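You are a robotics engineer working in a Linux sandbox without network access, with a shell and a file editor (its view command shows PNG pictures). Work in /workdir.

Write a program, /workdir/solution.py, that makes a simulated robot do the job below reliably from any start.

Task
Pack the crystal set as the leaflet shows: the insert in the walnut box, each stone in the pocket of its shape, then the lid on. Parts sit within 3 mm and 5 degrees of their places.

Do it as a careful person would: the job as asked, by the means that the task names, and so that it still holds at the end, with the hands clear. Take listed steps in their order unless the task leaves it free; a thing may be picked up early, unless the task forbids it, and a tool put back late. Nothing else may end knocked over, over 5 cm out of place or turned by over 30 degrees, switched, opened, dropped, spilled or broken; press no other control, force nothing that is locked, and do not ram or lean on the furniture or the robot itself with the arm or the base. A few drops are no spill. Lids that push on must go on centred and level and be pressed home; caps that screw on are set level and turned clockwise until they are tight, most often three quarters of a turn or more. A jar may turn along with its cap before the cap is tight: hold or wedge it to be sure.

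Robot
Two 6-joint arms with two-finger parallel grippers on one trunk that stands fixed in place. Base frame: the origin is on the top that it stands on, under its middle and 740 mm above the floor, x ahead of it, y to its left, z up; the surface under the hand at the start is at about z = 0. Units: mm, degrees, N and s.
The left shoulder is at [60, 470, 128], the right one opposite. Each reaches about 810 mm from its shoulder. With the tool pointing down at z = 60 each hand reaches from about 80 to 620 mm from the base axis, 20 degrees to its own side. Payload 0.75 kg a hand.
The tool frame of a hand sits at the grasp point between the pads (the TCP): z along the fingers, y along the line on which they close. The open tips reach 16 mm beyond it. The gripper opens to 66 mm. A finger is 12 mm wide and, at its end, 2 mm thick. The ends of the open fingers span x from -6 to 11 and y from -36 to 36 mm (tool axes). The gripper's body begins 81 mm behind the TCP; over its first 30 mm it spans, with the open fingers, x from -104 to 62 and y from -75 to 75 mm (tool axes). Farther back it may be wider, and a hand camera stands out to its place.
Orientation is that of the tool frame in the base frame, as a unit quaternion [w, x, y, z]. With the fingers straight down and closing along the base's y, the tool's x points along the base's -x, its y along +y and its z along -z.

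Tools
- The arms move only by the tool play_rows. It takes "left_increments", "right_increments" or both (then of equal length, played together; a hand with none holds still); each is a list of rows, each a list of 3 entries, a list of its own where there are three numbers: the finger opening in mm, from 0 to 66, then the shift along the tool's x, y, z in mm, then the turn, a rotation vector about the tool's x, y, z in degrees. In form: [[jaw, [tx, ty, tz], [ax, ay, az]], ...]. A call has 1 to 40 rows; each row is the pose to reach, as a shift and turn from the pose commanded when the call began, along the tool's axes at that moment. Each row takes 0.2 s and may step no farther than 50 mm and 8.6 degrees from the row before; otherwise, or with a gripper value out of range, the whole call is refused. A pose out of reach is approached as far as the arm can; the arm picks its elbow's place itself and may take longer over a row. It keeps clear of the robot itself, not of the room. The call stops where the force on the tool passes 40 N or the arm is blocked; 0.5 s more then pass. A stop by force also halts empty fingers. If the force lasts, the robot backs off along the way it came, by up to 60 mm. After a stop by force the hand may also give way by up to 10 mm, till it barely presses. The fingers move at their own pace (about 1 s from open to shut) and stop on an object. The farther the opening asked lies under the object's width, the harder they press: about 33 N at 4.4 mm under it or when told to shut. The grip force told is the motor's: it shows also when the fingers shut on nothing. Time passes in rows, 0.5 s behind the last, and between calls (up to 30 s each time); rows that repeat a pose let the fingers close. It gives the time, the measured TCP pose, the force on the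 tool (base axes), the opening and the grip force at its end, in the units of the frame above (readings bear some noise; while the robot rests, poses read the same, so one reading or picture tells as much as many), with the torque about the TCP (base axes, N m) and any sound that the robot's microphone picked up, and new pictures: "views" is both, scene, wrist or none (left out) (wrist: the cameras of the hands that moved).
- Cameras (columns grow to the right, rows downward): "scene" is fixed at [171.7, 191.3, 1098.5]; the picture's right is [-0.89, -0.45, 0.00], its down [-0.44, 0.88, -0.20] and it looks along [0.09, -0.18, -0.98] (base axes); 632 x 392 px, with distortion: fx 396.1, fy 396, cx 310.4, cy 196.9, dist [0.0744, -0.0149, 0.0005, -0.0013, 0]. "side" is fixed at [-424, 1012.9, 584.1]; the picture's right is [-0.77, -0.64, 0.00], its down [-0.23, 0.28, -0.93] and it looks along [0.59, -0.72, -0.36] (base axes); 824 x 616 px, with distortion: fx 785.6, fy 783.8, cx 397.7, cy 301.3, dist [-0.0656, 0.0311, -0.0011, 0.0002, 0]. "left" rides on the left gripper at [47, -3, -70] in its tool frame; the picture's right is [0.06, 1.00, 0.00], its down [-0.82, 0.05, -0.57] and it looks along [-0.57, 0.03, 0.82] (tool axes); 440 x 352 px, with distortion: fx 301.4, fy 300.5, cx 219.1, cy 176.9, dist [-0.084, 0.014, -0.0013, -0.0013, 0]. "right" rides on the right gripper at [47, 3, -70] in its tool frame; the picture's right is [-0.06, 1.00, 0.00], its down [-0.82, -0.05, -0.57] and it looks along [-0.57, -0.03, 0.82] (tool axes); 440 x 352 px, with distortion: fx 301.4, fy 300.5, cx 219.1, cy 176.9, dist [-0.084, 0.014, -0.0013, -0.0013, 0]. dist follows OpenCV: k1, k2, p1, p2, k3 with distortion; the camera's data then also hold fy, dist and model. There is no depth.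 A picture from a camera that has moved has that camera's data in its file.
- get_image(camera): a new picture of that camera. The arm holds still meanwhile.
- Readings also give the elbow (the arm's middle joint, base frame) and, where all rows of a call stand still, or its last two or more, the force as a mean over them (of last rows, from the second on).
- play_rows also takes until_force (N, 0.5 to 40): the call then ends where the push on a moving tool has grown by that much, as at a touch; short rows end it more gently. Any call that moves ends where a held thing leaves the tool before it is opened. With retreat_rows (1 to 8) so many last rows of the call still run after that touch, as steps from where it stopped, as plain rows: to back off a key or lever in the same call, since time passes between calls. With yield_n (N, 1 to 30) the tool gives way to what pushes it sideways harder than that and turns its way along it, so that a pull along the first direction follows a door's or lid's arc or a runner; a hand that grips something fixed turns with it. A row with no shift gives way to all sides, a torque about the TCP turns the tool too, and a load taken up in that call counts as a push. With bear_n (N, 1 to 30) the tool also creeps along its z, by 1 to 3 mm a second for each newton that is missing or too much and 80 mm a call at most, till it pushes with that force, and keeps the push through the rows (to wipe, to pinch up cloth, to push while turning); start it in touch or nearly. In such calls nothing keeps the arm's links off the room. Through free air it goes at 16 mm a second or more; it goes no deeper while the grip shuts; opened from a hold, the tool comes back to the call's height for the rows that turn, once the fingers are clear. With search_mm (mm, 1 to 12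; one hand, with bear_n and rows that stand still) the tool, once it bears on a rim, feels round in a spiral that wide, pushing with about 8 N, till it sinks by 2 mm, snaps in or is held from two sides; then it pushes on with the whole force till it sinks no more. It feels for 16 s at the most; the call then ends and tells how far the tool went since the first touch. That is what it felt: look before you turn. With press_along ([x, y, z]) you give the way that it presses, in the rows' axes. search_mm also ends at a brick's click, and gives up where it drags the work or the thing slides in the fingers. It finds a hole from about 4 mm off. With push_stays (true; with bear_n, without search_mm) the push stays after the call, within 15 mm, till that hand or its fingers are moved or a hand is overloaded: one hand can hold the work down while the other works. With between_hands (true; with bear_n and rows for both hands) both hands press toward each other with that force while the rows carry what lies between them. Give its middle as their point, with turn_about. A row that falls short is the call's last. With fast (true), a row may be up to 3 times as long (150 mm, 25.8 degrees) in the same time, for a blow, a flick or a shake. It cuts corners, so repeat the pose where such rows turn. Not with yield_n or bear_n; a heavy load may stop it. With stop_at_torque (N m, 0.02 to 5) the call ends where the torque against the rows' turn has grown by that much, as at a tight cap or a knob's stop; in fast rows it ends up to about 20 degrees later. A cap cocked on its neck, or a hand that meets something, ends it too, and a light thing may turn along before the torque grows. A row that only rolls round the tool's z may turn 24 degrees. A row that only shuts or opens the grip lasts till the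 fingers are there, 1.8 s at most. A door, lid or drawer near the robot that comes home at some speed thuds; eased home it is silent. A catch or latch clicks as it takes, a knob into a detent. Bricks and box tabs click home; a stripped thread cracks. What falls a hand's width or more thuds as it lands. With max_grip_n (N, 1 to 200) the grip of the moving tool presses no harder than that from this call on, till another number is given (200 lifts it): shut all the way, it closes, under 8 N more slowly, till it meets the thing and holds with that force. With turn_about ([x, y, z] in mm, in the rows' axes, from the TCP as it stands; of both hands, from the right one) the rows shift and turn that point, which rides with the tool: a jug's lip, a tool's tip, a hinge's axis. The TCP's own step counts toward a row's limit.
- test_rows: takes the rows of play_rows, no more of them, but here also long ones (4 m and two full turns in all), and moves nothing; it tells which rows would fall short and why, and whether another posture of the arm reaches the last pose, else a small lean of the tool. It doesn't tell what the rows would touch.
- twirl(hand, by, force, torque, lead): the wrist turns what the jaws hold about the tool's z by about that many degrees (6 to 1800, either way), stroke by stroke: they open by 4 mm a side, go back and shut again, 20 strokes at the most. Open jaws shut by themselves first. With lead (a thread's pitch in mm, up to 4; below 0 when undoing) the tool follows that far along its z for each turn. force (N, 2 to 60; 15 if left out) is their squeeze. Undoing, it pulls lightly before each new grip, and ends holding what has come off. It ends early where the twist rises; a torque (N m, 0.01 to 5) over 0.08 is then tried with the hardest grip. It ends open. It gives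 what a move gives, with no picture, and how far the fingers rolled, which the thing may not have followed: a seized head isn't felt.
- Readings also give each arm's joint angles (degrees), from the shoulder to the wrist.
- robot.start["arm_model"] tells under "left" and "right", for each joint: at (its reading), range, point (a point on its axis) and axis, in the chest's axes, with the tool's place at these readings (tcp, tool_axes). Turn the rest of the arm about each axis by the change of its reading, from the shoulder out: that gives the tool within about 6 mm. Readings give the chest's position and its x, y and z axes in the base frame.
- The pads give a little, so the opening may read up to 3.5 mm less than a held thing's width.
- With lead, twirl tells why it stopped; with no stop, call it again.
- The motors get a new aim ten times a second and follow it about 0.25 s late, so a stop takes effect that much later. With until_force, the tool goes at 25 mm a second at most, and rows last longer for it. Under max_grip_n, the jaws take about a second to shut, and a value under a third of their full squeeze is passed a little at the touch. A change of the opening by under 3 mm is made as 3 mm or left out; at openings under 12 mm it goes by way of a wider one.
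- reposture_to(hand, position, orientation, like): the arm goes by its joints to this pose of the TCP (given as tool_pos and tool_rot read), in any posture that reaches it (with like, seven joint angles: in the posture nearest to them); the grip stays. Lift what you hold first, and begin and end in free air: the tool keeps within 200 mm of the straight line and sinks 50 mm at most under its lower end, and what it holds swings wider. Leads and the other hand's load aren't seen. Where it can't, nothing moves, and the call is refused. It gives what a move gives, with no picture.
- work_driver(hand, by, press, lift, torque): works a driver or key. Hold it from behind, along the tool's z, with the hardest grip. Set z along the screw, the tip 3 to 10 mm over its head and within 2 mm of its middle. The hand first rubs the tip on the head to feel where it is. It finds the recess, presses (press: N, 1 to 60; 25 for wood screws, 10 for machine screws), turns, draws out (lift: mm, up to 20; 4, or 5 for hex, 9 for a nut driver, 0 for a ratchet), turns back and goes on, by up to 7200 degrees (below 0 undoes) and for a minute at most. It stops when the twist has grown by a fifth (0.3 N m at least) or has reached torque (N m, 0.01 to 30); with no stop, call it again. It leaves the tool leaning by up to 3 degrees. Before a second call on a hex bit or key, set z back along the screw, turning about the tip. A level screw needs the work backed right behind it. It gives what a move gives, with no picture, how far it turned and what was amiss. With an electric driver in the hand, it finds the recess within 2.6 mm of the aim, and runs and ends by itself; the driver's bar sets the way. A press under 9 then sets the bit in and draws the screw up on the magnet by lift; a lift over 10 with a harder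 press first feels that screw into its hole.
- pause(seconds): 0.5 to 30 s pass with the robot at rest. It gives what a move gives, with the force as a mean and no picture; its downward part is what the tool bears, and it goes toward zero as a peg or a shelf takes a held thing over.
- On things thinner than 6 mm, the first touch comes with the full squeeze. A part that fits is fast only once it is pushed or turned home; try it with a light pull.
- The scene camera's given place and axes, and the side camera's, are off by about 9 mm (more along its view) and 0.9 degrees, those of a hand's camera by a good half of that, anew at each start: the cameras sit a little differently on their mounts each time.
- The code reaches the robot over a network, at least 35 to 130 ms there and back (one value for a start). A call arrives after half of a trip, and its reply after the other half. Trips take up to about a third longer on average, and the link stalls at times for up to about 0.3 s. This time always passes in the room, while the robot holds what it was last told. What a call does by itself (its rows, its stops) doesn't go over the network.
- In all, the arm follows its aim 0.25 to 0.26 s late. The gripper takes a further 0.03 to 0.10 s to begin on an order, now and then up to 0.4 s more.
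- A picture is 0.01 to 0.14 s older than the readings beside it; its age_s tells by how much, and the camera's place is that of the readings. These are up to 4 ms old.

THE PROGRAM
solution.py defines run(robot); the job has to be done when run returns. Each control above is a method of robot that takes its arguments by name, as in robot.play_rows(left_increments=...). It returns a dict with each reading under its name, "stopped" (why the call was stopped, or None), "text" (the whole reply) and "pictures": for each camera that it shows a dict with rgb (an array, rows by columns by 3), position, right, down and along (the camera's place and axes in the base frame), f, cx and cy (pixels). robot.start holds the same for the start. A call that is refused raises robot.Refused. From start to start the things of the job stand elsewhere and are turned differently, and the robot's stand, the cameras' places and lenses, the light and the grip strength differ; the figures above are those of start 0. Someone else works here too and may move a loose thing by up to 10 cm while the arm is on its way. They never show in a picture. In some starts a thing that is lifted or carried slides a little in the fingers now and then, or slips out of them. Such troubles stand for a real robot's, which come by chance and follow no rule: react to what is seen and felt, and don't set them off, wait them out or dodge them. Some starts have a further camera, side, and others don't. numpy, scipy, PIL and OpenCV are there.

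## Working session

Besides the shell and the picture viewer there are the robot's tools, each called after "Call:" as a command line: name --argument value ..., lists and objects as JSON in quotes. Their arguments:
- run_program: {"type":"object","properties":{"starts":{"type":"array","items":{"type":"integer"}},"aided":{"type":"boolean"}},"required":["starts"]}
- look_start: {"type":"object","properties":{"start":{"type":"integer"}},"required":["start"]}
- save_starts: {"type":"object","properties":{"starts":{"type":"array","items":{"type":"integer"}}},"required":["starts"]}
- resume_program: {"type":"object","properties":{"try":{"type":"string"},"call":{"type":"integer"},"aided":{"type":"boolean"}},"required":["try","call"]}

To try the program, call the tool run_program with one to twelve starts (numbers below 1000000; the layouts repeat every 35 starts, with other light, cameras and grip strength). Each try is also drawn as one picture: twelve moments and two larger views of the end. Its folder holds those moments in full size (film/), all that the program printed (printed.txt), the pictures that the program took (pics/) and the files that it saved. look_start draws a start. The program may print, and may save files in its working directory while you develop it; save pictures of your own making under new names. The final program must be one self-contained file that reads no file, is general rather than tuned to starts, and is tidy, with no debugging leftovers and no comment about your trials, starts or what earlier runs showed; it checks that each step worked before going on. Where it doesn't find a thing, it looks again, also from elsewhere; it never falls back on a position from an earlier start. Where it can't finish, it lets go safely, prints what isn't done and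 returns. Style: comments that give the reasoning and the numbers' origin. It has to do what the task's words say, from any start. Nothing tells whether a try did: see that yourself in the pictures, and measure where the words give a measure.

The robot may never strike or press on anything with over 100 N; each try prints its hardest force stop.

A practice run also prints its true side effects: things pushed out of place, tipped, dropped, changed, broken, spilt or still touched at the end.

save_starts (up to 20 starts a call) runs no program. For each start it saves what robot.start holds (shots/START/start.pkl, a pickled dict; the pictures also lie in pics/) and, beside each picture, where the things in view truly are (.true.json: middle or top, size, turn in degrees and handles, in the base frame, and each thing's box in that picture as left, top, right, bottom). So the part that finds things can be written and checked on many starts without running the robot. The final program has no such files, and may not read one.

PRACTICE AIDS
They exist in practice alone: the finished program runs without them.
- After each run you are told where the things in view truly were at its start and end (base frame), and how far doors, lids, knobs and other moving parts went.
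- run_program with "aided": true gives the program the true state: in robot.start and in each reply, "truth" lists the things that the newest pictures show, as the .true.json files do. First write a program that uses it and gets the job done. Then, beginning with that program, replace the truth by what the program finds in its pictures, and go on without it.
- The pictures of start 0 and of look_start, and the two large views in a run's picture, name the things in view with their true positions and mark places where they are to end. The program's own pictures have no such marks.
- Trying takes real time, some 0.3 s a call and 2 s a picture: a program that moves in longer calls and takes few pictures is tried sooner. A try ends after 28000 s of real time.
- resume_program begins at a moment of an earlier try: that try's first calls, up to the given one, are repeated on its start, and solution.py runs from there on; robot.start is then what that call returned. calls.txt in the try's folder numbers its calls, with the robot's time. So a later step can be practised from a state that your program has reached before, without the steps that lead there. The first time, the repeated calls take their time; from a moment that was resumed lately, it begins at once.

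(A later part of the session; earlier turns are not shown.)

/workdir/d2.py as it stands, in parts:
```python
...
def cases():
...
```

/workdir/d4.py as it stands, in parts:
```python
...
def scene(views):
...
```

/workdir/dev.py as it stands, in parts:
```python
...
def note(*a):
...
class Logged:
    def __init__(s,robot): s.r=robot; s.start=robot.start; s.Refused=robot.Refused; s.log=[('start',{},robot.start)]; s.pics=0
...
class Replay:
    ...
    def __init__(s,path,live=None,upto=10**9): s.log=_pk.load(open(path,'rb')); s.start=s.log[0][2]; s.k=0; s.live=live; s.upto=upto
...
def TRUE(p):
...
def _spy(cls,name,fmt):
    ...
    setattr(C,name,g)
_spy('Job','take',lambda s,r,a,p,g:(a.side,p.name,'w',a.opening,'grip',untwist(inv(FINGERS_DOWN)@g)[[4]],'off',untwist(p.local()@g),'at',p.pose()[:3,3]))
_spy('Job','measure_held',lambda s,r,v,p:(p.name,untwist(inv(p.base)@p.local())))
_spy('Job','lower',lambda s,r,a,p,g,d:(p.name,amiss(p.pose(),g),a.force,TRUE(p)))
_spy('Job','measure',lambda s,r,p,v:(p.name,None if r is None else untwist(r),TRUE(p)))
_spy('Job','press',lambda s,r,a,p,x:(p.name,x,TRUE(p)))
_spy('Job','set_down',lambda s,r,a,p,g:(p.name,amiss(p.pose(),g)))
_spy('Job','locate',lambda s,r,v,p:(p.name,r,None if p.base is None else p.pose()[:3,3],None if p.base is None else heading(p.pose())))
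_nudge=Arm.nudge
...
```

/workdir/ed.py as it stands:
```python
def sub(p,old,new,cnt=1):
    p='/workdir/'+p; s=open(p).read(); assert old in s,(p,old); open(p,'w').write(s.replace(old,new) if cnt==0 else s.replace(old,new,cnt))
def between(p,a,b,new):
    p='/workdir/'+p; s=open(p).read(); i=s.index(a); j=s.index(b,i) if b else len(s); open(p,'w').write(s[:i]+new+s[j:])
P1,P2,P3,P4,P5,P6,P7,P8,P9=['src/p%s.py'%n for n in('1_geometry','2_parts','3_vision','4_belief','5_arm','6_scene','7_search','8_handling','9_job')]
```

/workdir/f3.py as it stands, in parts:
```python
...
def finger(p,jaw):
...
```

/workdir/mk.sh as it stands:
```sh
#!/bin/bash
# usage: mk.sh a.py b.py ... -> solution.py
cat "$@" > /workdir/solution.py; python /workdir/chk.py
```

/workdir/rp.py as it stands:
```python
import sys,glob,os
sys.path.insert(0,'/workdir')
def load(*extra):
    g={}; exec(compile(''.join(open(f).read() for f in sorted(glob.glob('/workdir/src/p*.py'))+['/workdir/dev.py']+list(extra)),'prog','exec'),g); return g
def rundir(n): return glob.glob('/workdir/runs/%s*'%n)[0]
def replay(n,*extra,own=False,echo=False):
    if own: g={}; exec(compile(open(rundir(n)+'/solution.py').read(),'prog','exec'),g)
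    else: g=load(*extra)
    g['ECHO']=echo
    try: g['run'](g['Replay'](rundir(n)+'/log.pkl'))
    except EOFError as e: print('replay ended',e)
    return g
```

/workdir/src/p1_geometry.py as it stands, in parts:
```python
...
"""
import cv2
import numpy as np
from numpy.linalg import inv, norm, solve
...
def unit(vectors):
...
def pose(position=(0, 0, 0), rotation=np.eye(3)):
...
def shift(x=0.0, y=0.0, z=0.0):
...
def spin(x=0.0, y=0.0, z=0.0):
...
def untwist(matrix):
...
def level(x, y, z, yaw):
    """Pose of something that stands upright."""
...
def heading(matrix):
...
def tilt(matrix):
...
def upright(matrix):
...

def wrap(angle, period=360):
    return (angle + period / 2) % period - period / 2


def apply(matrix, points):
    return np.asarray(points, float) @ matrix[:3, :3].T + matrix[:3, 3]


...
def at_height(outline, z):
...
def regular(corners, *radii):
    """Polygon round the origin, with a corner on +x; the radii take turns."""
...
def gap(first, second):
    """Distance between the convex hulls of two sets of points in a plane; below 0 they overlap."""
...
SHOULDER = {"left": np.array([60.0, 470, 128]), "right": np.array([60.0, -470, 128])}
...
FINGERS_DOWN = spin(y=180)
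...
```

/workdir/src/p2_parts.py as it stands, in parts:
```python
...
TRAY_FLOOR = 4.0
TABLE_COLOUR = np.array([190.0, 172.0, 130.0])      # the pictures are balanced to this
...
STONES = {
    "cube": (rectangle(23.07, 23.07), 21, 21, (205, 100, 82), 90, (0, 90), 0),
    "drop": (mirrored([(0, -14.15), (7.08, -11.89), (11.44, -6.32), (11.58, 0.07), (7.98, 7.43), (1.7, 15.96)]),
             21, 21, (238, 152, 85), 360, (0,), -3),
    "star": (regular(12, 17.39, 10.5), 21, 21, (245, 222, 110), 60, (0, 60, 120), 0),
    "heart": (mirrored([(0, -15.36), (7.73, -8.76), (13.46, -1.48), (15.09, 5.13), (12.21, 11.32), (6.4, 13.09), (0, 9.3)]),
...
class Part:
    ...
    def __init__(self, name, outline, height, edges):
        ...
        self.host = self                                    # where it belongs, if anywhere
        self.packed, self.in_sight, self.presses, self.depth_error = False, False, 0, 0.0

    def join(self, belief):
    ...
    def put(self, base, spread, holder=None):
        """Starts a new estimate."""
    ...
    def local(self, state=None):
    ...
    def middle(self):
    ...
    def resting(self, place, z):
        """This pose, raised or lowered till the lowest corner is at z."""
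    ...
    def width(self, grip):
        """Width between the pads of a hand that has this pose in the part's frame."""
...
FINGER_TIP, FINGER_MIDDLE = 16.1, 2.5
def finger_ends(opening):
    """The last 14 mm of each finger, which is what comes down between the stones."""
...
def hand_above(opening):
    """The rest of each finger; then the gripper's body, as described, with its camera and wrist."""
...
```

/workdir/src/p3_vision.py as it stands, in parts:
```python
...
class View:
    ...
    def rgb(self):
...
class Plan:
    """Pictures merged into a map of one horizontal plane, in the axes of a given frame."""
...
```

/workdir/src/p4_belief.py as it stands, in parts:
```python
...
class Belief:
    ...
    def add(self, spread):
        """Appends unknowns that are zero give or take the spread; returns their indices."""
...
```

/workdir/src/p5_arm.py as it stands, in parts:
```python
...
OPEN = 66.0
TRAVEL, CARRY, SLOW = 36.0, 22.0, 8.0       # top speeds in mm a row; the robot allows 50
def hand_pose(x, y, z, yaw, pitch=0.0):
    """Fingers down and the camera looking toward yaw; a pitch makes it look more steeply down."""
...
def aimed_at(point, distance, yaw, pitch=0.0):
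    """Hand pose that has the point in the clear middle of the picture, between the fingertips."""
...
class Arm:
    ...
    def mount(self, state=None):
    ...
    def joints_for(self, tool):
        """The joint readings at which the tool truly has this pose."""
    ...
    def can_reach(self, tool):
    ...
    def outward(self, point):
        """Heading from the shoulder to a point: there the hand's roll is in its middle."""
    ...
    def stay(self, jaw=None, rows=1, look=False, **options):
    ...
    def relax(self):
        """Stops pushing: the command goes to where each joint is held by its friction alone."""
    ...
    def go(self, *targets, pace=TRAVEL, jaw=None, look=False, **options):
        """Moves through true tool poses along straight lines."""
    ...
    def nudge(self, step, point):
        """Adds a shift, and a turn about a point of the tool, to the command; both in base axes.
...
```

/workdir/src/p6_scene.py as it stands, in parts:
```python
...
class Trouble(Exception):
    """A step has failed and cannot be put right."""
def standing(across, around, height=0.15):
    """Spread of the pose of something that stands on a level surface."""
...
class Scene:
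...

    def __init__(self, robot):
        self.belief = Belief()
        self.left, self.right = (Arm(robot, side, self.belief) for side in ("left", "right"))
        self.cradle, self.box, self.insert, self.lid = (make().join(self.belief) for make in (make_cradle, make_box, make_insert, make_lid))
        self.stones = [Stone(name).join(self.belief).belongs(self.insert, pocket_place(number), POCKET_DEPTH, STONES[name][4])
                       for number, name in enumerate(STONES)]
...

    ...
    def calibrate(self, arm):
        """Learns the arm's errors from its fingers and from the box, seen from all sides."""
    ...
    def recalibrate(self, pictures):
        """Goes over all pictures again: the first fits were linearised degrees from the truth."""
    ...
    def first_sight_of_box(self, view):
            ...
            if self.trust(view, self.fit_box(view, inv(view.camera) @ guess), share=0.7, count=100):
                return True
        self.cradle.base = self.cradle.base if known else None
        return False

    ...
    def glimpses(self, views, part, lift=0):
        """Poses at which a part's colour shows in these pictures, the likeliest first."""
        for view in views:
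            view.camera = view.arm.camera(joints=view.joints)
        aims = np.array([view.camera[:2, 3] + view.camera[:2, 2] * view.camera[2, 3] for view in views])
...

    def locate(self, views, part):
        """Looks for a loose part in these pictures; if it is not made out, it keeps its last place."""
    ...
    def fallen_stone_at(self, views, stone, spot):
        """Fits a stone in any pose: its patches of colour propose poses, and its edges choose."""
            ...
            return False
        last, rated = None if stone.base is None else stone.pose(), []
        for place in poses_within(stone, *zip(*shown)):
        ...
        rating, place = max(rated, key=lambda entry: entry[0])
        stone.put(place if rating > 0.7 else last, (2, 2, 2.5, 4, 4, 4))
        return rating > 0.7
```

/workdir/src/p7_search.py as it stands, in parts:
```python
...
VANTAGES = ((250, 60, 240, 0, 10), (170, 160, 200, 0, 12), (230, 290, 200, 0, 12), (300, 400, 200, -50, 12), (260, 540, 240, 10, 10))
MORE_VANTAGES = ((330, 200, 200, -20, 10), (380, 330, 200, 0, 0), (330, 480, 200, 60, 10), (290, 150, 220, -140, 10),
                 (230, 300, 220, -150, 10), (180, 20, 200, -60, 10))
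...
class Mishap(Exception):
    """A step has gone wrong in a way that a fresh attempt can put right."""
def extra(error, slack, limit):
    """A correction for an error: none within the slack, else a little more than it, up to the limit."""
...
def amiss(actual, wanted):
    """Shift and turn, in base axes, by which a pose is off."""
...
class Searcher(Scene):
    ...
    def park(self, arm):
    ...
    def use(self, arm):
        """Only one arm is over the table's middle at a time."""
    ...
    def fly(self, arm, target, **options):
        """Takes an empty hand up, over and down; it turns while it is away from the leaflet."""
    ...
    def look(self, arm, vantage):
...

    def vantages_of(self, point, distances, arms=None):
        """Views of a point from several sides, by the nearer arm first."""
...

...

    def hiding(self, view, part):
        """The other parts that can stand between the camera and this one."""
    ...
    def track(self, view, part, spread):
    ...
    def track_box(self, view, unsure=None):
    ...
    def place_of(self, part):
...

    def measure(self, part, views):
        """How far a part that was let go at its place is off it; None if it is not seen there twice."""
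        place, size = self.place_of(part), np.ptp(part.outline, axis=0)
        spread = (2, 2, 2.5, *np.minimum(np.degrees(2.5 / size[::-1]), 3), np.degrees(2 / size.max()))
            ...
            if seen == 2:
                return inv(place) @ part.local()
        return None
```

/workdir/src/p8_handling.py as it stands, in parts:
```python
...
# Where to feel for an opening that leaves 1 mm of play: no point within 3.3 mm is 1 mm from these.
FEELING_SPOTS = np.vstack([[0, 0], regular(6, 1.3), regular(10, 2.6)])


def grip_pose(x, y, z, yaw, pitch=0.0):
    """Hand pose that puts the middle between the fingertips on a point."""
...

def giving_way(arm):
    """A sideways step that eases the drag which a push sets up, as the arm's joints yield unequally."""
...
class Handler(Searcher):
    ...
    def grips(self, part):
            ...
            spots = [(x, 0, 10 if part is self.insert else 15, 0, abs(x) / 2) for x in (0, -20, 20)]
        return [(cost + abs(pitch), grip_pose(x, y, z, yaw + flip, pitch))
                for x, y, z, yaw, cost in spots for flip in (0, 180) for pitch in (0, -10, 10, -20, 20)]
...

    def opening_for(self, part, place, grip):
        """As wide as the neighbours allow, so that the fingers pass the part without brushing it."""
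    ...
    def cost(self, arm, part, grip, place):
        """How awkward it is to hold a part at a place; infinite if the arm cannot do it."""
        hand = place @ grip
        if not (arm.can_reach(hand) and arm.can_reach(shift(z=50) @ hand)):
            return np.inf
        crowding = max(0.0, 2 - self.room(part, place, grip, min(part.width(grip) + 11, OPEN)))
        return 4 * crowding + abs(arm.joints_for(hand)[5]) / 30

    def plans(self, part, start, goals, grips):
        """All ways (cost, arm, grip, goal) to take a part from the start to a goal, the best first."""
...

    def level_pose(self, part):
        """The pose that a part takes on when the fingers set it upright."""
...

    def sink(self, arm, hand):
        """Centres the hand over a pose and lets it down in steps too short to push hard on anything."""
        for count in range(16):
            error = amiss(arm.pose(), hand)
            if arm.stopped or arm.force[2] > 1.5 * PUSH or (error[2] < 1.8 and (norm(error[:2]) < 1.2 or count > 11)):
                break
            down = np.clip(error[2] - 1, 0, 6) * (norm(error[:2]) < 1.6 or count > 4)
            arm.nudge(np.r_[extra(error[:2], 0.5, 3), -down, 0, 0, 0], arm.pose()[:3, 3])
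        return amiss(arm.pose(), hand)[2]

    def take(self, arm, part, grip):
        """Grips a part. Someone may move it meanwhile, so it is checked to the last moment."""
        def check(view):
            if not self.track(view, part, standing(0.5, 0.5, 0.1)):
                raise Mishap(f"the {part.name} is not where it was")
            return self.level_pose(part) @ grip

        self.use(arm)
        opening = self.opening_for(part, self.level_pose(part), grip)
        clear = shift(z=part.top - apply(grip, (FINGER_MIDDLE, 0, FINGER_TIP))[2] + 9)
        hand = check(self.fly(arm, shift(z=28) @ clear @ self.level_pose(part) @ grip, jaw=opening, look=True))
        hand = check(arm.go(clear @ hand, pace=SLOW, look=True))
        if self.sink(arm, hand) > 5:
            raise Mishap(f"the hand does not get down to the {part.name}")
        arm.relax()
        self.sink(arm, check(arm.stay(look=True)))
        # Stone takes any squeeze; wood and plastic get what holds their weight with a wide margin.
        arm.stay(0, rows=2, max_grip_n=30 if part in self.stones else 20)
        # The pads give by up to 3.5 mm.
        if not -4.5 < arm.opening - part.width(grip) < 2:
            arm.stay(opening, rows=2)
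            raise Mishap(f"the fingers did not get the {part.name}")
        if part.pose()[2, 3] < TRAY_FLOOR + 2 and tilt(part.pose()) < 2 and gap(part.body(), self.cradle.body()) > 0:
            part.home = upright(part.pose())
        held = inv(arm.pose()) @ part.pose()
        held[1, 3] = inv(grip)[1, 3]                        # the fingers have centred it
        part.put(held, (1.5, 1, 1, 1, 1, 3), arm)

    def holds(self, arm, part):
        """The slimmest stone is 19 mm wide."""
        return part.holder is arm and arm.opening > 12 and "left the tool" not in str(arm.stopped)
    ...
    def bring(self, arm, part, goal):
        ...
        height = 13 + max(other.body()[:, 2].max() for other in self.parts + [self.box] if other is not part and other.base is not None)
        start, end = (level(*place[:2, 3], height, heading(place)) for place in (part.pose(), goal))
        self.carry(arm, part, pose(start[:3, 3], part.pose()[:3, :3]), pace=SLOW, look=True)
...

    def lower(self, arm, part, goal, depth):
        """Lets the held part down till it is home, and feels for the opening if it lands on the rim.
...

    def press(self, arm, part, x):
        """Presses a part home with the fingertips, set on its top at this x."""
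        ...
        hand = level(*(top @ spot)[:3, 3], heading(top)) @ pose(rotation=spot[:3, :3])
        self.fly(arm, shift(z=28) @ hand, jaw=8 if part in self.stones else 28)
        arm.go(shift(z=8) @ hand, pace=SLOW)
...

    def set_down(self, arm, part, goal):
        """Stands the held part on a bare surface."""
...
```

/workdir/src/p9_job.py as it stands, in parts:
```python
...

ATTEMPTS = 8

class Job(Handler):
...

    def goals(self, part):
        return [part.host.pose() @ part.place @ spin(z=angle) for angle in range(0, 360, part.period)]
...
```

View /workdir/tmp/a.png

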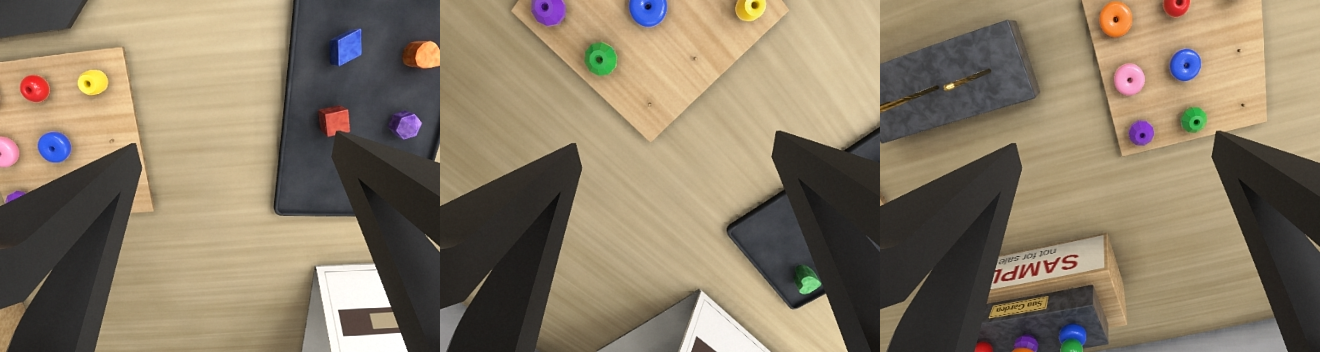

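```bash
cd /workdir && python - <<'E'
from ed import *
sub(P6,'''        stone.put(place if rating > 0.7 else last, (2, 2, 2.5, 4, 4, 4))
        return rating > 0.7
''','''        stone.put(place if rating > 0.72 else last, (2, 2, 2.5, 4, 4, 4))
        return rating > 0.72
''')
sub(P6,"last, rated = None if stone.base is None else stone.pose(), []","last, rated = stone.pose(), []")
sub(P2,"self.packed, self.in_sight, self.presses, self.depth_error = False, False, 0, 0.0","self.packed, self.in_sight, self.presses, self.depth_error, self.look_alikes = False, False, 0, 0.0, []")
between(P7,"    def vantages_of(self","    def hiding(",'''    def vantages_of(self, point, distance):
        """Views of a point from sides at least 17 degrees apart, by the handier arm first."""
        found, rays = [], []
        for arm in sorted((self.left, self.right), key=lambda arm: norm(point - SHOULDER[arm.side]) - 150 * (arm in self.busy)):
            for pitch, swing in product((5, -10, -25), (0, -70, 70, -140, -35, 35)):
                vantage = aimed_at(point, distance, arm.outward(point) + swing * arm.sign, pitch)
                ray = unit(point - (vantage @ arm.mount())[:3, 3])
                # Between the trunk and the leaflet, which leans back.
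                clear = 120 < vantage[0, 3] < 330 + vantage[2, 3] / 2 and vantage[2, 3] > 70
                if clear and arm.can_reach(vantage) and all(ray @ other < np.cos(np.radians(17)) for other in rays):
                    found.append((arm, vantage))
                    rays.append(ray)
        return found

    def prepare(self):
        """Calibrates both arms on the empty box, and looks over the table."""
        pictures = {}
        for arm in (self.right, self.left):
            self.use(arm)
            pictures[arm] = self.calibrate(arm)
            self.views += [self.look(*vantage) for vantage in self.vantages(arm, VANTAGES)]
        self.recalibrate(pictures)
        found = [part for part in self.parts if self.locate(self.views, part)]
        # What else has a stone's colour now, such as a bead, is never to be taken for it later.
        for stone in set(found) & set(self.stones):
            stone.look_alikes = [place[:3, 3] for place in self.glimpses(self.views, stone)
                                 if all(norm(place[:3, 3] - part.middle()) > 40 for part in found)]

    def search(self, part):
        """Looks round the part's last place first, then all over the table, and follows up each glimpse."""
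        if part.base is None:
            last = (self.glimpses(self.views, part) + [self.cradle.pose()])[0][:3, 3]
        else:
            last = np.r_[part.middle()[:2], 0]
        everywhere = self.vantages(self.left, VANTAGES + MORE_VANTAGES) + self.vantages(self.right, VANTAGES + MORE_VANTAGES)
        everywhere.sort(key=lambda entry: (entry[0].sign * last[1] < 0, norm(entry[1][:3, 3] - last)))
        followed = 2 * part.look_alikes
        for vantage in self.vantages_of(last, 290 if part in self.stones else 360)[:4] + everywhere:
            spots = [place[:3, 3] for place in self.glimpses([self.look(*vantage)], part)]
            for spot in sorted(spots, key=lambda spot: norm(spot - last))[:2]:
                if sum(norm(spot - other) < 25 for other in followed) < 2:      # each gets a second chance
                    followed.append(spot)
                    if self.examine(part, spot + (0, 0, part.top)):
                        return
        raise Trouble(f"the {part.name} is nowhere to be seen")

    def examine(self, part, spot):
        """Looks at a spot from several sides; a part counts as found once two pictures agree on its pose."""
        views, met, found = [], part.base is not None, False
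        for vantage in self.vantages_of(spot, 170 if part in self.stones else 320)[:4]:
            views.append(self.look(*vantage))
            if found and self.track(views[-1], part, np.full(6, 0.1)):
                return True
            found = self.locate(views[-1:], part)
            if len(views) == 2 and not found and not self.glimpses(views, part):
                return False
        # All stones stand upright at first; only one that was met before can have fallen.
        return met and part in self.stones and self.fallen_stone_at(views, part, spot)

''')
sub(P1,"import cv2\n","from itertools import product\n\nimport cv2\n")
sub(P7,'''    def measure(self, part, views):
        """How far a part that was let go at its place is off it; None if it is not seen there twice."""
''','''    def offset(self, part):
        """The part's pose in the frame of its place."""
        return inv(part.host.pose() @ self.place_of(part)) @ part.pose()

    def views_of(self, part, *at_hand):
        """Pictures of a part's place, taken only as they are asked for."""
        yield from at_hand
        place = part.host.pose() @ part.place
        if part in self.stones:
            vantages = self.vantages_of(apply(place, (0, 0, part.top)), 155)[:4]
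        else:
            ends = [self.vantages_of(apply(place, (x, 0, part.top)), 230)[:3] for x in (70, -70)]
            vantages = [vantage for pair in zip(ends[0], ends[1][::-1]) for vantage in pair]
        for vantage in vantages:
            yield self.look(*vantage)

    def measure(self, part, *at_hand):
        """Measures a part that was let go at its place; tells if it is seen there in two pictures."""
''')
sub(P7,"        for view in views:\n            self.track_box(view, part)","        for view in self.views_of(part, *at_hand):\n            self.track_box(view, part)")
sub(P7,'''                return inv(place) @ part.local()
        return None''','''                return True
        part.put(part.pose(), np.full(6, 2.0))
        return False''')

# ---- handling
sub(P8,'''FEELING_SPOTS = np.vstack([[0, 0], regular(6, 1.3), regular(10, 2.6)])
''','''FEELING_SPOTS = np.vstack([[0, 0], regular(6, 1.3), regular(10, 2.6)])
MOST_LEAN = 37              # degrees; the camera and the gripper's body then still clear the table by 25 mm
TRUNK = regular(12, 45)
''')
sub(P8,'''def giving_way(arm):''','''def lean(hand):
    return tilt(hand @ FINGERS_DOWN)


def upward(hand):
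    """The steepest way up along the pads."""
    return unit((0, 0, 1) - hand[2, 1] * hand[:3, 1])


def giving_way(arm):''')
between(P8,"        return [(cost + abs(pitch), grip_pose","    def opening_for(",'''        return [(cost, grip_pose(x, y, z, yaw + flip, pitch))
                for x, y, z, yaw, cost in spots for flip in (0, 180) for pitch in (0, -10, 10, -20, 20)]

    def room(self, part, place, grip, opening):
        """Gap between the hand and what is in its way; what the part is set in counts as its ground."""
        own, (*roots, housing) = apply(place, part.corners), (apply(place @ grip, piece) for piece in hand_above(opening))
        fingers = [apply(place @ grip, finger) for finger in finger_ends(opening)]
        gaps = [gap(housing, TRUNK)] + [finger[:, 2].min() - own[:, 2].min() for finger in fingers]
        for other in self.parts + [self.box, self.cradle]:
            if other is not part and other.base is not None:
                body = other.body()
                top = body[:, 2].max()
                gaps += [gap(piece[piece[:, 2] < top + 5], body) - 5 for piece in roots + [housing] if piece[:, 2].min() < top + 5]
                if other in self.stones or gap(own, body) > -3:
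                    gaps += [gap(finger, body) for finger in fingers if finger[:, 2].min() < top + 1.5]
        return min(gaps)

''')
between(P8,"        hand = place @ grip\n        if not (arm.can_reach","    def plans(",'''        hand = place @ grip
        if lean(hand) > MOST_LEAN or not (arm.can_reach(hand) and arm.can_reach(shift(z=50) @ hand)):
            return np.inf
        crowding = max(0.0, 2 - self.room(part, place, grip, min(part.width(grip) + 11, OPEN)))
        return 4 * crowding + lean(hand) / 2 + abs(arm.joints_for(hand)[5]) / 30

''')
between(P8,"    def level_pose(","    def holds(",'''    def sink(self, arm, hand):
        """Centres the hand over a pose and lets it down in steps too short to push hard on anything."""
        up = upward(hand)
        for count in range(20):
            error = amiss(arm.pose(), hand)[:3]
            height, aside = error @ up, error - (error @ up) * up
            if arm.stopped or arm.force[2] > 1.5 * PUSH or (height < 1.8 and (norm(aside) < 1.2 or count > 11)):
                break
            down = np.clip(height - 1, 0, 6) * (norm(aside) < 1.6 or count > 4)
            arm.nudge(np.r_[extra(aside, 0.5, 3) - down * up, 0, 0, 0], arm.pose()[:3, 3])
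        return amiss(arm.pose(), hand)[:3] @ up

    def take(self, arm, part, grip):
        """Grips a part. Someone may move it meanwhile, so it is checked to the last moment."""
        def check(view):
            # What a fallen stone leans on may hide much of it.
            if not self.track(view, part, standing(0.5, 0.5, 0.1)) and not fallen:
                raise Mishap(f"the {part.name} is not where it was")
            return part.pose() @ grip

        self.use(arm)
        fallen, hand = self.has_fallen(part), part.pose() @ grip
        opening, up = self.opening_for(part, part.pose(), grip), upward(hand)
        clear = ((part.body() - apply(hand, (FINGER_MIDDLE, 0, FINGER_TIP))) @ up).max() + (4 if part.height > part.top else 9)
        hand = check(self.fly(arm, pose((clear + 28) * up) @ hand, jaw=opening, look=True))
        hand = check(arm.go(pose(clear * up) @ hand, pace=SLOW, look=True))
        if self.sink(arm, hand) > 5:
            raise Mishap(f"the hand does not get down to the {part.name}")
        arm.relax()
        self.sink(arm, check(arm.stay(look=True)))
        # Stone takes any squeeze; wood and plastic get what holds their weight with a wide margin.
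        arm.stay(0, rows=2, max_grip_n=30 if part in self.stones else 20)
        # The pads give by up to 3.5 mm, and a fallen stone may roll between them to a slimmer side.
        if not (15 if fallen else part.width(grip) - 4.5) < arm.opening < part.width(grip) + 2:
            arm.stay(opening, rows=2)
            raise Mishap(f"the fingers did not get the {part.name}")
        if part.pose()[2, 3] < TRAY_FLOOR + 1 and tilt(part.pose()) < 2 and gap(part.body(), self.cradle.body()) > 0:
            part.home = upright(part.pose())
        held = inv(arm.pose()) @ part.pose()
        held[1, 3] = inv(grip)[1, 3]                        # the fingers have centred it
        part.put(held, (1.5, 1, 1, 1, 1, 3), arm)
        part.presses = 0

    def has_fallen(self, part):
        return part in self.stones and tilt(part.pose()) > 10

''')
between(P8,"        start, end = (level(*place[:2, 3], height","    def lower(",'''        height = max(height, part.body()[:, 2].min() + 10)
        start, end = part.resting(part.pose(), height), part.resting(goal, height)
        self.carry(arm, part, start, pace=SLOW, look=True)
        if part in self.stones:
            route = [shift(330 - start[0, 3]) @ start] * bool(start[0, 3] > 350)
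        else:
            route = [level(*TURNING_PLACE, height, heading(place)) for place in (start, end)] * bool(abs(amiss(start, end)[5]) > 10)
        return self.carry(arm, part, *route, end, look=True)

''')
between(P8,"    def press(self, arm","        self.fly(arm, shift(z=28) @ hand, jaw=8",'''    def press(self, part, x):
        """Presses a part home with the fingertips, set on its top at this x; returns the view from above."""
        place, top = part.host.pose() @ self.place_of(part), part.pose()
        # On the pointed stone the tips come to rest on the facets, a third of the way down.
        spots = [grip_pose(x, 0, (2 * part.height + part.top) / 3, yaw, pitch) for pitch in (0, -10, 10, -20, 20) for yaw in (0, 180)]
        arm, spot = min(product((self.left, self.right), spots),
                        key=lambda way: self.cost(way[0], part, way[1], place) + 10 * lean(way[1]) - 20 * (way[0] in self.busy))
        hand = level(*(top @ spot)[:3, 3], heading(top)) @ pose(rotation=spot[:3, :3])
        part.presses += 1
        self.use(arm)
''')
between(P8,"    def set_down(",None,'''    def stand(self, arm, part, floor):
        """Lets the held part down till it touches, and lets go; tells if it is then seen to stand."""
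        self.sink(arm, part.resting(part.pose(), floor - 2.5) @ inv(part.local()))
        view = self.release(arm, part)
        part.put(level(*part.middle()[:2], floor, heading(part.pose())), standing(1.5, 2))
        return self.track(view, part, np.zeros(6))

    def set_down(self, arm, part, goal):
        """Stands the held part on a bare surface."""
        self.bring(arm, part, goal)
        self.carry(arm, part, shift(z=8) @ goal, pace=SLOW)
        return self.stand(arm, part, apply(goal, part.corners)[:, 2].min())

    def seat(self, arm, part, goal):
        """Sets the held part into its place."""
        place = inv(part.host.pose()) @ goal
        self.track_box(self.bring(arm, part, goal))
        for clearance in (16, 7):
            self.track_box(self.carry(arm, part, shift(z=part.depth + clearance) @ part.host.pose() @ place, pace=SLOW, look=True))
        if not part.in_sight:
            raise Mishap(f"the {part.name} cannot be made out in the hand")
        self.lower(arm, part, part.host.pose() @ place, part.depth)
        if not (self.measure(part, self.release(arm, part)) and self.settle(part)):
            raise Mishap(f"the {part.name} is not seen to sit in its place")

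    def has_entered(self, part):
        off = self.offset(part)
        return apply(off, at_height(part.outline, 0))[:, 2].max() < part.depth - 1.5 and norm(off[:2, 3]) < 6

    def settle(self, part):
        """Tells whether a part that was just measured is home; if it has entered but sticks, presses it."""
        while self.has_entered(part):
            off = self.offset(part)
            # Stones drop in by themselves; insert and lid are tight, and are pressed at least once.
            limit = 2.5 if part in self.stones or part.presses > 2 else 1.4 if part.presses else -np.inf
            if apply(off, at_height(part.outline, 0))[:, 2].max() < limit:
                if part.holder is not part.host:
                    part.put(self.place_of(part) @ off, np.full(6, 0.5), part.host)
                part.packed = True
                return True
            # The webs between the pockets lie 20, 60 and 100 mm from the middle.
            slope = off[2, 0] * part.outline.max()
            x = 0 if part in self.stones else np.sign(slope) * (100 if abs(slope) > 3 - part.presses else 20)
            if part.presses > 5 or not self.measure(part, self.press(part, x)):
                break
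        part.put(part.pose(), np.full(6, 2.0))
        return False
''')
between(P9,"ATTEMPTS = 8",None,'''ATTEMPTS = 10


class Job(Handler):
    """Packs the parts in the leaflet's order; whatever goes wrong leads to a fresh look and try."""

    def goals(self, part):
        return [part.host.pose() @ part.place @ spin(z=angle) for angle in range(0, 360, part.period)]

    def bare_places(self, part):
        """Where a part can stand free: for each spot, the best first, the turns that leave it room."""
        box_x, found = self.cradle.pose()[0, 3], []
        # Stones go beside the box, about midway between the arms.
        spots = [(box_x + x, y) for x in (-90, 90, -130) for y in (0, -40, 40, -80, 80) if box_x + x > 120]
        others = [other.body() for other in self.parts + [self.cradle] if other.base is not None and other is not part]
        for spot in spots if part in self.stones else [TURNING_PLACE, (box_x + 100, 80), (280, 350)]:
            places = [level(*spot, 0, yaw) for yaw in range(0, 360, 30)]
            places = [place for place in places if all(gap(apply(place, part.corners), body) > 20 for body in others)]
            ground = Plan(self.views, shift(*spot), (30, 30), 5.0)
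            on_tray = (ground.seen & (ground.rgb[..., 1] < 0.4 * TABLE_COLOUR[1])).mean() > 0.2
            found.append((on_tray, len(found), places))
        return [places for *_, places in sorted(found) if places]

    def relays(self, part):
        """Ways to stand a part where a hand that reaches its place can take it over."""
        for places in self.bare_places(part):
            plans = []
            for place in places:
                onward = self.plans(part, place, self.goals(part), self.grips(part)[::5])
                if onward:
                    plans += [(cost + onward[0][0], *rest) for cost, *rest in self.plans(part, part.pose(), [place], self.grips(part))]
            if plans:
                return plans
        return []

    def rescues(self, stone):
        """Ways to stand a fallen stone up: the hand leans one way to take it and the other to set it down.

        Let go within 30 degrees of upright it rights itself, as none tips over under 40 degrees.
        """
        start = stone.pose()
        lines = [(0, line) for line in stone.grip_lines] + [(8, np.degrees(np.arctan2(start[2, 0], -start[2, 1])))]
        # Across its sides, by a proper line or else the level one, with the tips 5 mm past its middle.
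        grips = [(cost, hand_pose(0, 0, stone.top / 2, line + side, pitch) @ shift(-FINGER_MIDDLE, 0, 5 - FINGER_TIP))
                 for cost, line in lines for side in (90, -90) for pitch in range(-170, 180, 10)]
        grips = [(cost, grip) for cost, grip in grips if lean(start @ grip) < MOST_LEAN]
        for places in self.bare_places(stone):
            plans = []
            for (cost, grip), pitch in product(grips, range(-36, 37, 12)):
                turned = hand_pose(0, 0, 0, 0, pitch) @ inv(grip)
                turned = stone.resting(pose(-apply(turned, (0, 0, stone.top / 2))) @ turned, 0)
                left = tilt(turned) if stone.pointed else min(tilt(turned), 180 - tilt(turned))
                # The pointed stone may lie on a facet; from there it is turned onto its side first.
                if left < max(30, tilt(start) - 55 if stone.pointed and tilt(start) > 105 else 0):
                    plans += self.plans(stone, start, [place @ turned for place in places], [(cost + 1.5 * left, grip)])
            if plans:
                return plans
        return []

    def advance(self, part, failures):
        """Moves a part into its place, or else to where it can be taken on from; tells if it is seen there."""
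        plans = [] if self.has_fallen(part) else self.plans(part, part.pose(), self.goals(part), self.grips(part))
        # A stone is rather handed on than set in with a strong lean or with fingers in the way.
        direct = plans and (part not in self.stones or plans[0][0] < 20)
        if not direct:
            detours = self.rescues(part) if self.has_fallen(part) else self.relays(part)
            plans, direct = detours or plans, not detours
        if not plans:
            raise Mishap(f"no hand can get at the {part.name}")
        # The more often it has gone wrong, the more readily another way is chosen.
        _, arm, grip, goal = min(plans, key=lambda plan: plan[0] + 2 * failures * self.chance.random())
        self.take(arm, part, grip)
        if direct:
            self.seat(arm, part, goal)
        return direct or self.set_down(arm, part, goal)

    def let_go(self, part):
        """Puts back what a hand still holds, or notes where it fell."""
        arm = part.holder
        if arm not in (self.left, self.right):
            return
        if self.holds(arm, part):
            places = [part.home] * (part.home is not None) + sum(self.bare_places(part), [])
            place = next((place for place in places if self.cost(arm, part, inv(part.local()), place) < 40), None)
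            try:
                if place is not None:
                    self.set_down(arm, part, place)
            except Mishap as mishap:
                print(f"{mishap} while it is put back")
        if self.holds(arm, part):
            arm.relax()
            self.stand(arm, part, 0)
        elif part.holder is arm:
            part.put(level(*part.middle()[:2], 0, heading(part.pose())), standing(5, 5))

    def find_again(self, part):
        """A part that was lost over its place may well be in it; once in, a tight one is not pulled out."""
        if part.base is not None and norm(self.offset(part)[:2, 3]) < 8 and self.measure(part) and self.settle(part):
            return
        self.search(part)
        if not self.settle(part) and part not in self.stones and self.has_entered(part):
            raise Mishap(f"the {part.name} sticks")

    def pack(self, part, known):
        failures = 0
        while not part.packed:
            if failures == ATTEMPTS:
                raise Trouble(f"the {part.name} would not go into its place")
            try:
                if known:
                    known = self.advance(part, failures)
                    failures += not part.packed
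                else:
                    self.find_again(part)
                    known = True
            except Mishap as mishap:
                print(f"{mishap}; looking again")
                self.let_go(part)
                known, failures = False, failures + 1

    def review(self):
        """Makes sure that every stone is still in its pocket before the lid hides it."""
        unseen = self.stones
        for view in islice(self.views_of(self.insert), 4):
            self.track_box(view)
            unseen = [stone for stone in unseen if not self.track(view, stone, np.full(6, 0.3))]
            if not unseen:
                break
        for stone in unseen:
            stone.packed = False
            self.pack(stone, known=False)


def run(robot):
    job = Job(robot)
    try:
        job.prepare()
        for part in job.parts:
            if part is job.lid:
                job.review()
            job.pack(part, known=part.base is not None)
        print("The set is packed.")
    except (Trouble, robot.Refused) as trouble:
        for part in job.parts:
            job.let_go(part)
        print(f"Stopped: {trouble}. Not packed: {', '.join(part.name for part in job.parts if not part.packed)}.")
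    for arm in list(job.busy):
        job.park(arm)
''')
sub(P1,"import product","import islice, product")
sub(P9,'''    def goals(self, part):''','''    def __init__(self, robot):
        super().__init__(robot)
        self.chance = np.random.default_rng(0)

    def goals(self, part):''')
sub('dev.py',"_spy('Job','measure',lambda s,r,p,v:(p.name,None if r is None else untwist(r),TRUE(p)))","_spy('Job','measure',lambda s,r,p,*v:(p.name,untwist(s.offset(p)) if r else None,TRUE(p)))")
sub('dev.py',"_spy('Job','press',lambda s,r,a,p,x:","_spy('Job','press',lambda s,r,p,x:")
sub('dev.py',"_spy('Job','set_down',lambda s,r,a,p,g:(p.name,amiss(p.pose(),g)))","""_spy('Job','set_down',lambda s,r,a,p,g:(p.name,r,'goal tilt',round(tilt(g)),'lean',round(lean(a.pose())),g[:3,3],TRUE(p)))
_spy('Job','examine',lambda s,r,p,spot:(p.name,r,spot,*(() if not r else (p.middle(),round(tilt(p.pose())),round(heading(p.pose())))),TRUE(p)))
_spy('Job','review',lambda s,r:())""")
sub('dev.py',"'grip',untwist(inv(FINGERS_DOWN)@g)[[4]],","'lean',round(lean(a.pose())),")
sub('dev.py',"_spy('Job','locate',","if 0: _spy('Job','locate',")
E
./mk.sh src/p*.py dev.py; python chk.py u; time python -c "
from rp import *
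for r in ('015_start2','016_start7','018_start9'):
  g=replay(r)
  print('\n'.join(g['NOTE'][-3:]))
"
```

```text
check ok 1797 lines
unused wrap
check ok 1797 lines
calls 35 pics 30 real 11 sim 109.3
replay ended diverged at 35
   fit306 c32 l lid n=248 sh=1.00/0.99 su=2.2 [-0.37 -0.54  1.21 -0.1  -0.11 -2.17]
   fit307 c34 l insert n=303 sh=0.98/0.91 su=1.8 [ 0.27  0.33  1.21  0.01 -0.09 -0.03]
#32-34 take !! EOFError('diverged at 35')
calls 114 pics 47 real 13 sim 209.7
replay ended diverged at 114
     n112 e [-0.8   0.47  3.01] F [ 0.1 -1.3  2. ] spot  step [ 1.2 -0.7 -2.   0.   0.   0. ]
     n113 e [-0.67  0.91  2.96] F [0.7 0.7 0.2] spot  step [ 1.  -1.3 -2.   0.   0.   0. ]
#105-113 set_down !! EOFError('diverged at 114')
calls 32 pics 27 real 9 sim 93.9
replay ended diverged at 32
   fit267 c30 l lid n=377 sh=0.97/0.89 su=1.4 [ 3.77  1.28  0.65 -0.02 -0.08  0.33]
   fit268 c30 l lid n=377 sh=0.97/0.89 su=1.4 [ 3.77  1.28  0.65 -0.02 -0.08  0.33]
#30-31 take !! EOFError('diverged at 32')
real	0m34.148s
user	0m34.066s
sys	0m1.085s
```

```bash
cd /workdir && python - <<'E'
from ed import *
sub(P8,'''                break
        part.put(part.pose(), np.full(6, 2.0))
        return False
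''','''                break
        if part.holder is part.host:
            part.put(part.pose(), np.full(6, 2.0))
        return False
''')
between(P9,"    def pack(self","    def review(",'''    def pack(self, part, known):
        tries = 0
        while not part.packed:
            if tries == ATTEMPTS:
                raise Trouble(f"the {part.name} would not go into its place")
            try:
                if not known:
                    self.find_again(part)
                known = part.packed or self.advance(part, tries)
            except Mishap as mishap:
                print(f"{mishap}; looking again")
                self.let_go(part)
                known = False
            tries += 1

''')
sub(P9,"def advance(self, part, failures):","def advance(self, part, tries):")
sub(P9,"# The more often it has gone wrong, the more readily another way is chosen.","# The more tries it has taken, the more readily another way is chosen.")
sub(P9,"2 * failures * self","2 * tries * self")
sub(P9,"ATTEMPTS = 10","ATTEMPTS = 12")
between(P1,"def wrap(angle","def apply(","")
E
cat > x6.py <<'E'
# fault injection: drops
_bring=Handler.bring; DROPPED=set(); RNG=[]
WHICH=None
def _faulty_bring(self,arm,part,goal):
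    if not RNG:
        st=arm.robot.start; RNG.append(np.random.default_rng(int(abs(st['left_tool_pos'][0]*10+st['right_tool_pos'][1]*10))))
    rng=RNG[0]
    if part.name in DROPPED or (WHICH and part.name not in WHICH): return _bring(self,arm,part,goal)
    DROPPED.add(part.name); box=self.box.pose()
    for _ in range(60):
        if part in self.stones:
            loose=[s for s in self.stones if s is not part and not s.packed and s.base is not None]; u=rng.random()
            if u<.2 and loose: xy=loose[rng.integers(len(loose))].middle()[:2]+rng.normal(0,8,2)
            elif u<.6: xy=apply(box,(rng.uniform(-130,140),rng.normal(0,6),0))[:2]
            else: xy=apply(box,(rng.uniform(-130,140),rng.choice([-1,1])*rng.uniform(18,48),0))[:2]
            place=level(*xy,0,heading(part.pose())+rng.uniform(-40,40))
        else:
            place=box@shift(rng.uniform(-190,0),rng.normal(0,18))@spin(z=rng.normal(0,8))
        hand=part.resting(place,55)@inv(part.local())
        if arm.can_reach(hand) and place[0,3]<400: break
    else: return _bring(self,arm,part,goal)
    _bring(self,arm,part,upright(place))
    arm.stay(min(66,arm.opening+20),rows=3); arm.go(shift(z=25)@arm.pose(),jaw=0,pace=SLOW); arm.stay(0,rows=3)
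    note('#INJECT drop',part.name,place[:3,3])
    raise Mishap(f'INJECTED {part.name}')
Handler.bring=_faulty_bring
E
./mk.sh src/p*.py dev.py x6.py; cat > d6.py <<'E'
from d4 import *
# offline check of the rescue planner on the drop data
g=replay('016_start7'); import gc
job=[o for o in gc.get_objects() if type(o).__name__=='Job'][-1]
for run,name,views,spot,t,last in cases():
    if name not in STONES: continue
    sc=scene(views); st=[p for p in sc.parts if p.name==name][0]; st.put(np.eye(4),np.ones(6))
    if not sc.fallen_stone_at(views[:4],st,spot) or tilt(st.pose())<10: continue
    s=[p for p in job.parts if p.name==name][0]; keep=s.pose(),s.holder; s.put(st.pose(),np.ones(6)); t0=time.time()
    pl=job.rescues(s)
    if pl:
        c,arm,grip,goal=min(pl,key=lambda p:p[0]); print(name,s.middle(),round(tilt(s.pose())),len(pl),'cost',round(c),arm.side,'leans',round(lean(s.pose()@grip)),round(lean(goal@inv(np.eye(4))@grip)),'left',round(tilt(goal)),goal[:2,3],round(time.time()-t0,1))
    else: print(name,s.middle(),'NONE')
    s.put(keep[0],np.ones(6))
E
sed -i 's/^    try: g\[.run.\](g\[.Replay.\](rundir(n)+.\/log.pkl.))$/    g["JOBS"]=J=[]; init=g["Job"].__init__\n    def keep(s,r): J.append(s); init(s,r)\n    g["Job"].__init__=keep\n&/' rp.py; sed -i 's/^job=\[o for o in gc.*/job=g["JOBS"][0]/' d6.py; python d6.py
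```

```text
check ok 1818 lines
calls 114 pics 47 real 13 sim 209.7
replay ended diverged at 114
cube [229.36 -12.86  41.43] 47 752 cost 31 left leans 19 24 left 6 [186.86  -1.1 ] 1.6
amethyst [232.84 -72.41  33.3 ] 53 584 cost 35 right leans 23 24 left 6 [186.45 -80.71] 1.3
diamond [115.51 -71.09   7.34] 89 108 cost 81 right leans 29 36 left 24 [184.72 -76.3 ] 0.4
heart [222.79  49.8   14.06] 92 42 cost 161 left leans 32 36 left 24 [186.86 -75.73] 0.3
drop [106.27  14.3    6.48] 89 8 cost 102 right leans 29 36 left 24 [188.99 -43.7 ] 0.2
oval [317.24  50.49   8.6 ] 88 34 cost 146 left leans 32 36 left 156 [186.86 -84.27] 0.3
diamond [ 316.26 -122.87    9.93] 90 38 cost 80 right leans 30 36 left 24 [183.16 -82.14] 0.3
oval [127.36  -3.01   6.12] 90 60 cost 82 right leans 30 36 left 156 [188.99 -83.7 ] 0.3
amethyst [ 155.45 -140.51    8.43] 85 58 cost 70 right leans 35 36 left 14 [185.91 -78.36] 0.3
diamond [286.78 -14.03   6.93] 91 96 cost 99 right leans 29 36 left 156 [188.99 -83.7 ] 0.4
```

Call:
run_program --starts '[10,12]' --aided true

```text
start 10: the program ran to its end; ended at 704 s after 358 calls; force stops 0; side effects: none; picture: runs/019_start10/film.png
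truly, at the start (base frame, mm): pocket insert middle [398.0, 76.0, 11.0], turned -84.0 degrees; jasper cube middle [367.0, -267.0, 15.0], turned -79.0 degrees; carnelian drop middle [313.0, -192.0, 15.0], turned -24.0 degrees; calcite star middle [242.0, -258.0, 15.0], turned -84.0 degrees; aventurine heart middle [436.0, -202.0, 15.0], turned -129.0 degrees; amazonite oval middle [247.0, -188.0, 15.0], turned -34.0 degrees; lapis diamond middle [304.0, -263.0, 15.0], turned -119.0 degrees; amethyst point middle [374.0, -198.0, 18.0], turned -74.0 degrees; walnut lid middle [429.0, 466.0, 17.0], turned -151.0 degrees; walnut box middle [274.0, 60.0, 10.0], turned -90.0 degrees; sorting tray middle [340.0, -230.0, 5.0], turned -94.0 degrees; leaflet middle [612.0, 30.0, 133.0], turned -87.0 degrees; barrel bead middle [258.0, -459.0, 22.0], turned -90.0 degrees; wheel bead middle [314.0, -515.0, 15.0], turned -90.0 degrees; round bead middle [258.0, -515.0, 19.0], turned -90.0 degrees; faceted bead middle [370.0, -515.0, 18.0], turned -90.0 degrees
truly, at the end (base frame, mm): pocket insert middle [275.0, 59.0, 17.0], turned -90.0 degrees; jasper cube middle [276.0, 179.0, 29.0], turned 0.0 degrees; carnelian drop middle [277.0, 139.0, 29.0], turned -90.0 degrees; calcite star middle [152.0, -46.0, 13.0], turned -175.0 degrees; aventurine heart middle [438.0, -202.0, 15.0], turned -129.0 degrees; amazonite oval middle [252.0, -193.0, 15.0], turned -37.0 degrees; lapis diamond middle [305.0, -263.0, 15.0], turned -119.0 degrees; amethyst point middle [375.0, -198.0, 18.0], turned -74.0 degrees; walnut lid middle [429.0, 466.0, 17.0], turned -151.0 degrees; barrel bead middle [258.0, -459.0, 22.0], turned -90.0 degrees; round bead middle [258.0, -515.0, 19.0],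 turned -90.0 degrees; wheel bead middle [314.0, -515.0, 15.0], turned -90.0 degrees; bead board middle [314.0, -515.0, 7.0], turned -90.0 degrees; faceted bead middle [370.0, -515.0, 18.0], turned -90.0 degrees; wheel bead middle [258.0, -571.0, 15.0], turned -90.0 degrees; wheel bead middle [314.0, -571.0, 15.0], turned -90.0 degrees
INJECTED insert; looking again
INJECTED cube; looking again
the drop is not where it was; looking again
INJECTED drop; looking again
the hand does not get down to the drop; looking again
the hand does not get down to the drop; looking again
the hand does not get down to the drop; looking again
the hand does not get down to the drop; looking again
the hand does not get down to the drop; looking again
INJECTED star; looking again
Stopped: the star is nowhere to be seen. Not packed: star, heart, oval, diamond, amethyst, lid.
calls 359 pics 156 real 506 sim 704.2

start 12: the program ran to its end; ended at 420 s after 209 calls; force stops 0; side effects: none; picture: runs/019_start12/film.png
truly, at the start (base frame, mm): pocket insert middle [390.0, 340.0, 11.0], turned 11.0 degrees; jasper cube middle [260.0, -201.0, 15.0], turned -81.0 degrees; carnelian drop middle [208.0, -124.0, 15.0], turned -26.0 degrees; calcite star middle [136.0, -188.0, 15.0], turned -86.0 degrees; aventurine heart middle [332.0, -137.0, 15.0], turned -131.0 degrees; amazonite oval middle [143.0, -118.0, 15.0], turned -36.0 degrees; lapis diamond middle [198.0, -194.0, 15.0], turned -121.0 degrees; amethyst point middle [270.0, -131.0, 18.0], turned -76.0 degrees; walnut lid middle [323.0, 490.0, 17.0], turned -18.0 degrees; faceted bead middle [320.0, -465.0, 18.0], turned -90.0 degrees; faceted bead middle [320.0, -521.0, 18.0], turned -90.0 degrees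; wheel bead middle [264.0, -465.0, 15.0], turned -90.0 degrees; wheel bead middle [264.0, -521.0, 15.0], turned -90.0 degrees; bead board middle [264.0, -465.0, 7.0], turned -90.0 degrees; sample sun catcher middle [499.0, -700.0, 158.0], turned -90.0 degrees; round bead middle [208.0, -465.0, 19.0], turned -90.0 degrees
truly, at the end (base frame, mm): pocket insert middle [225.0, 108.0, 17.0], turned -90.0 degrees; jasper cube middle [214.0, -232.0, 19.0], turned 136.0 degrees; carnelian drop middle [208.0, -124.0, 15.0], turned -26.0 degrees; calcite star middle [136.0, -188.0, 15.0], turned -86.0 degrees; aventurine heart middle [332.0, -137.0, 15.0], turned -131.0 degrees; amazonite oval middle [143.0, -118.0, 15.0], turned -36.0 degrees; lapis diamond middle [198.0, -194.0, 15.0], turned -121.0 degrees; amethyst point middle [270.0, -131.0, 18.0], turned -76.0 degrees; walnut lid middle [323.0, 490.0, 17.0], turned -18.0 degrees; barrel bead middle [208.0, -409.0, 22.0], turned -90.0 degrees; round bead middle [208.0, -465.0, 19.0], turned -90.0 degrees; wheel bead middle [264.0, -465.0, 15.0], turned -90.0 degrees; bead board middle [264.0, -465.0, 7.0], turned -90.0 degrees; faceted bead middle [320.0, -465.0, 18.0], turned -90.0 degrees; wheel bead middle [264.0, -521.0, 15.0], turned -90.0 degrees; wheel bead middle [208.0, -521.0, 15.0], turned -90.0 degrees
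INJECTED insert; looking again
the insert is not seen to sit in its place; looking again
INJECTED cube; looking again
Stopped: the cube is nowhere to be seen. Not packed: cube, drop, star, heart, oval, diamond, amethyst, lid.
calls 210 pics 99 real 303 sim 419.9
```

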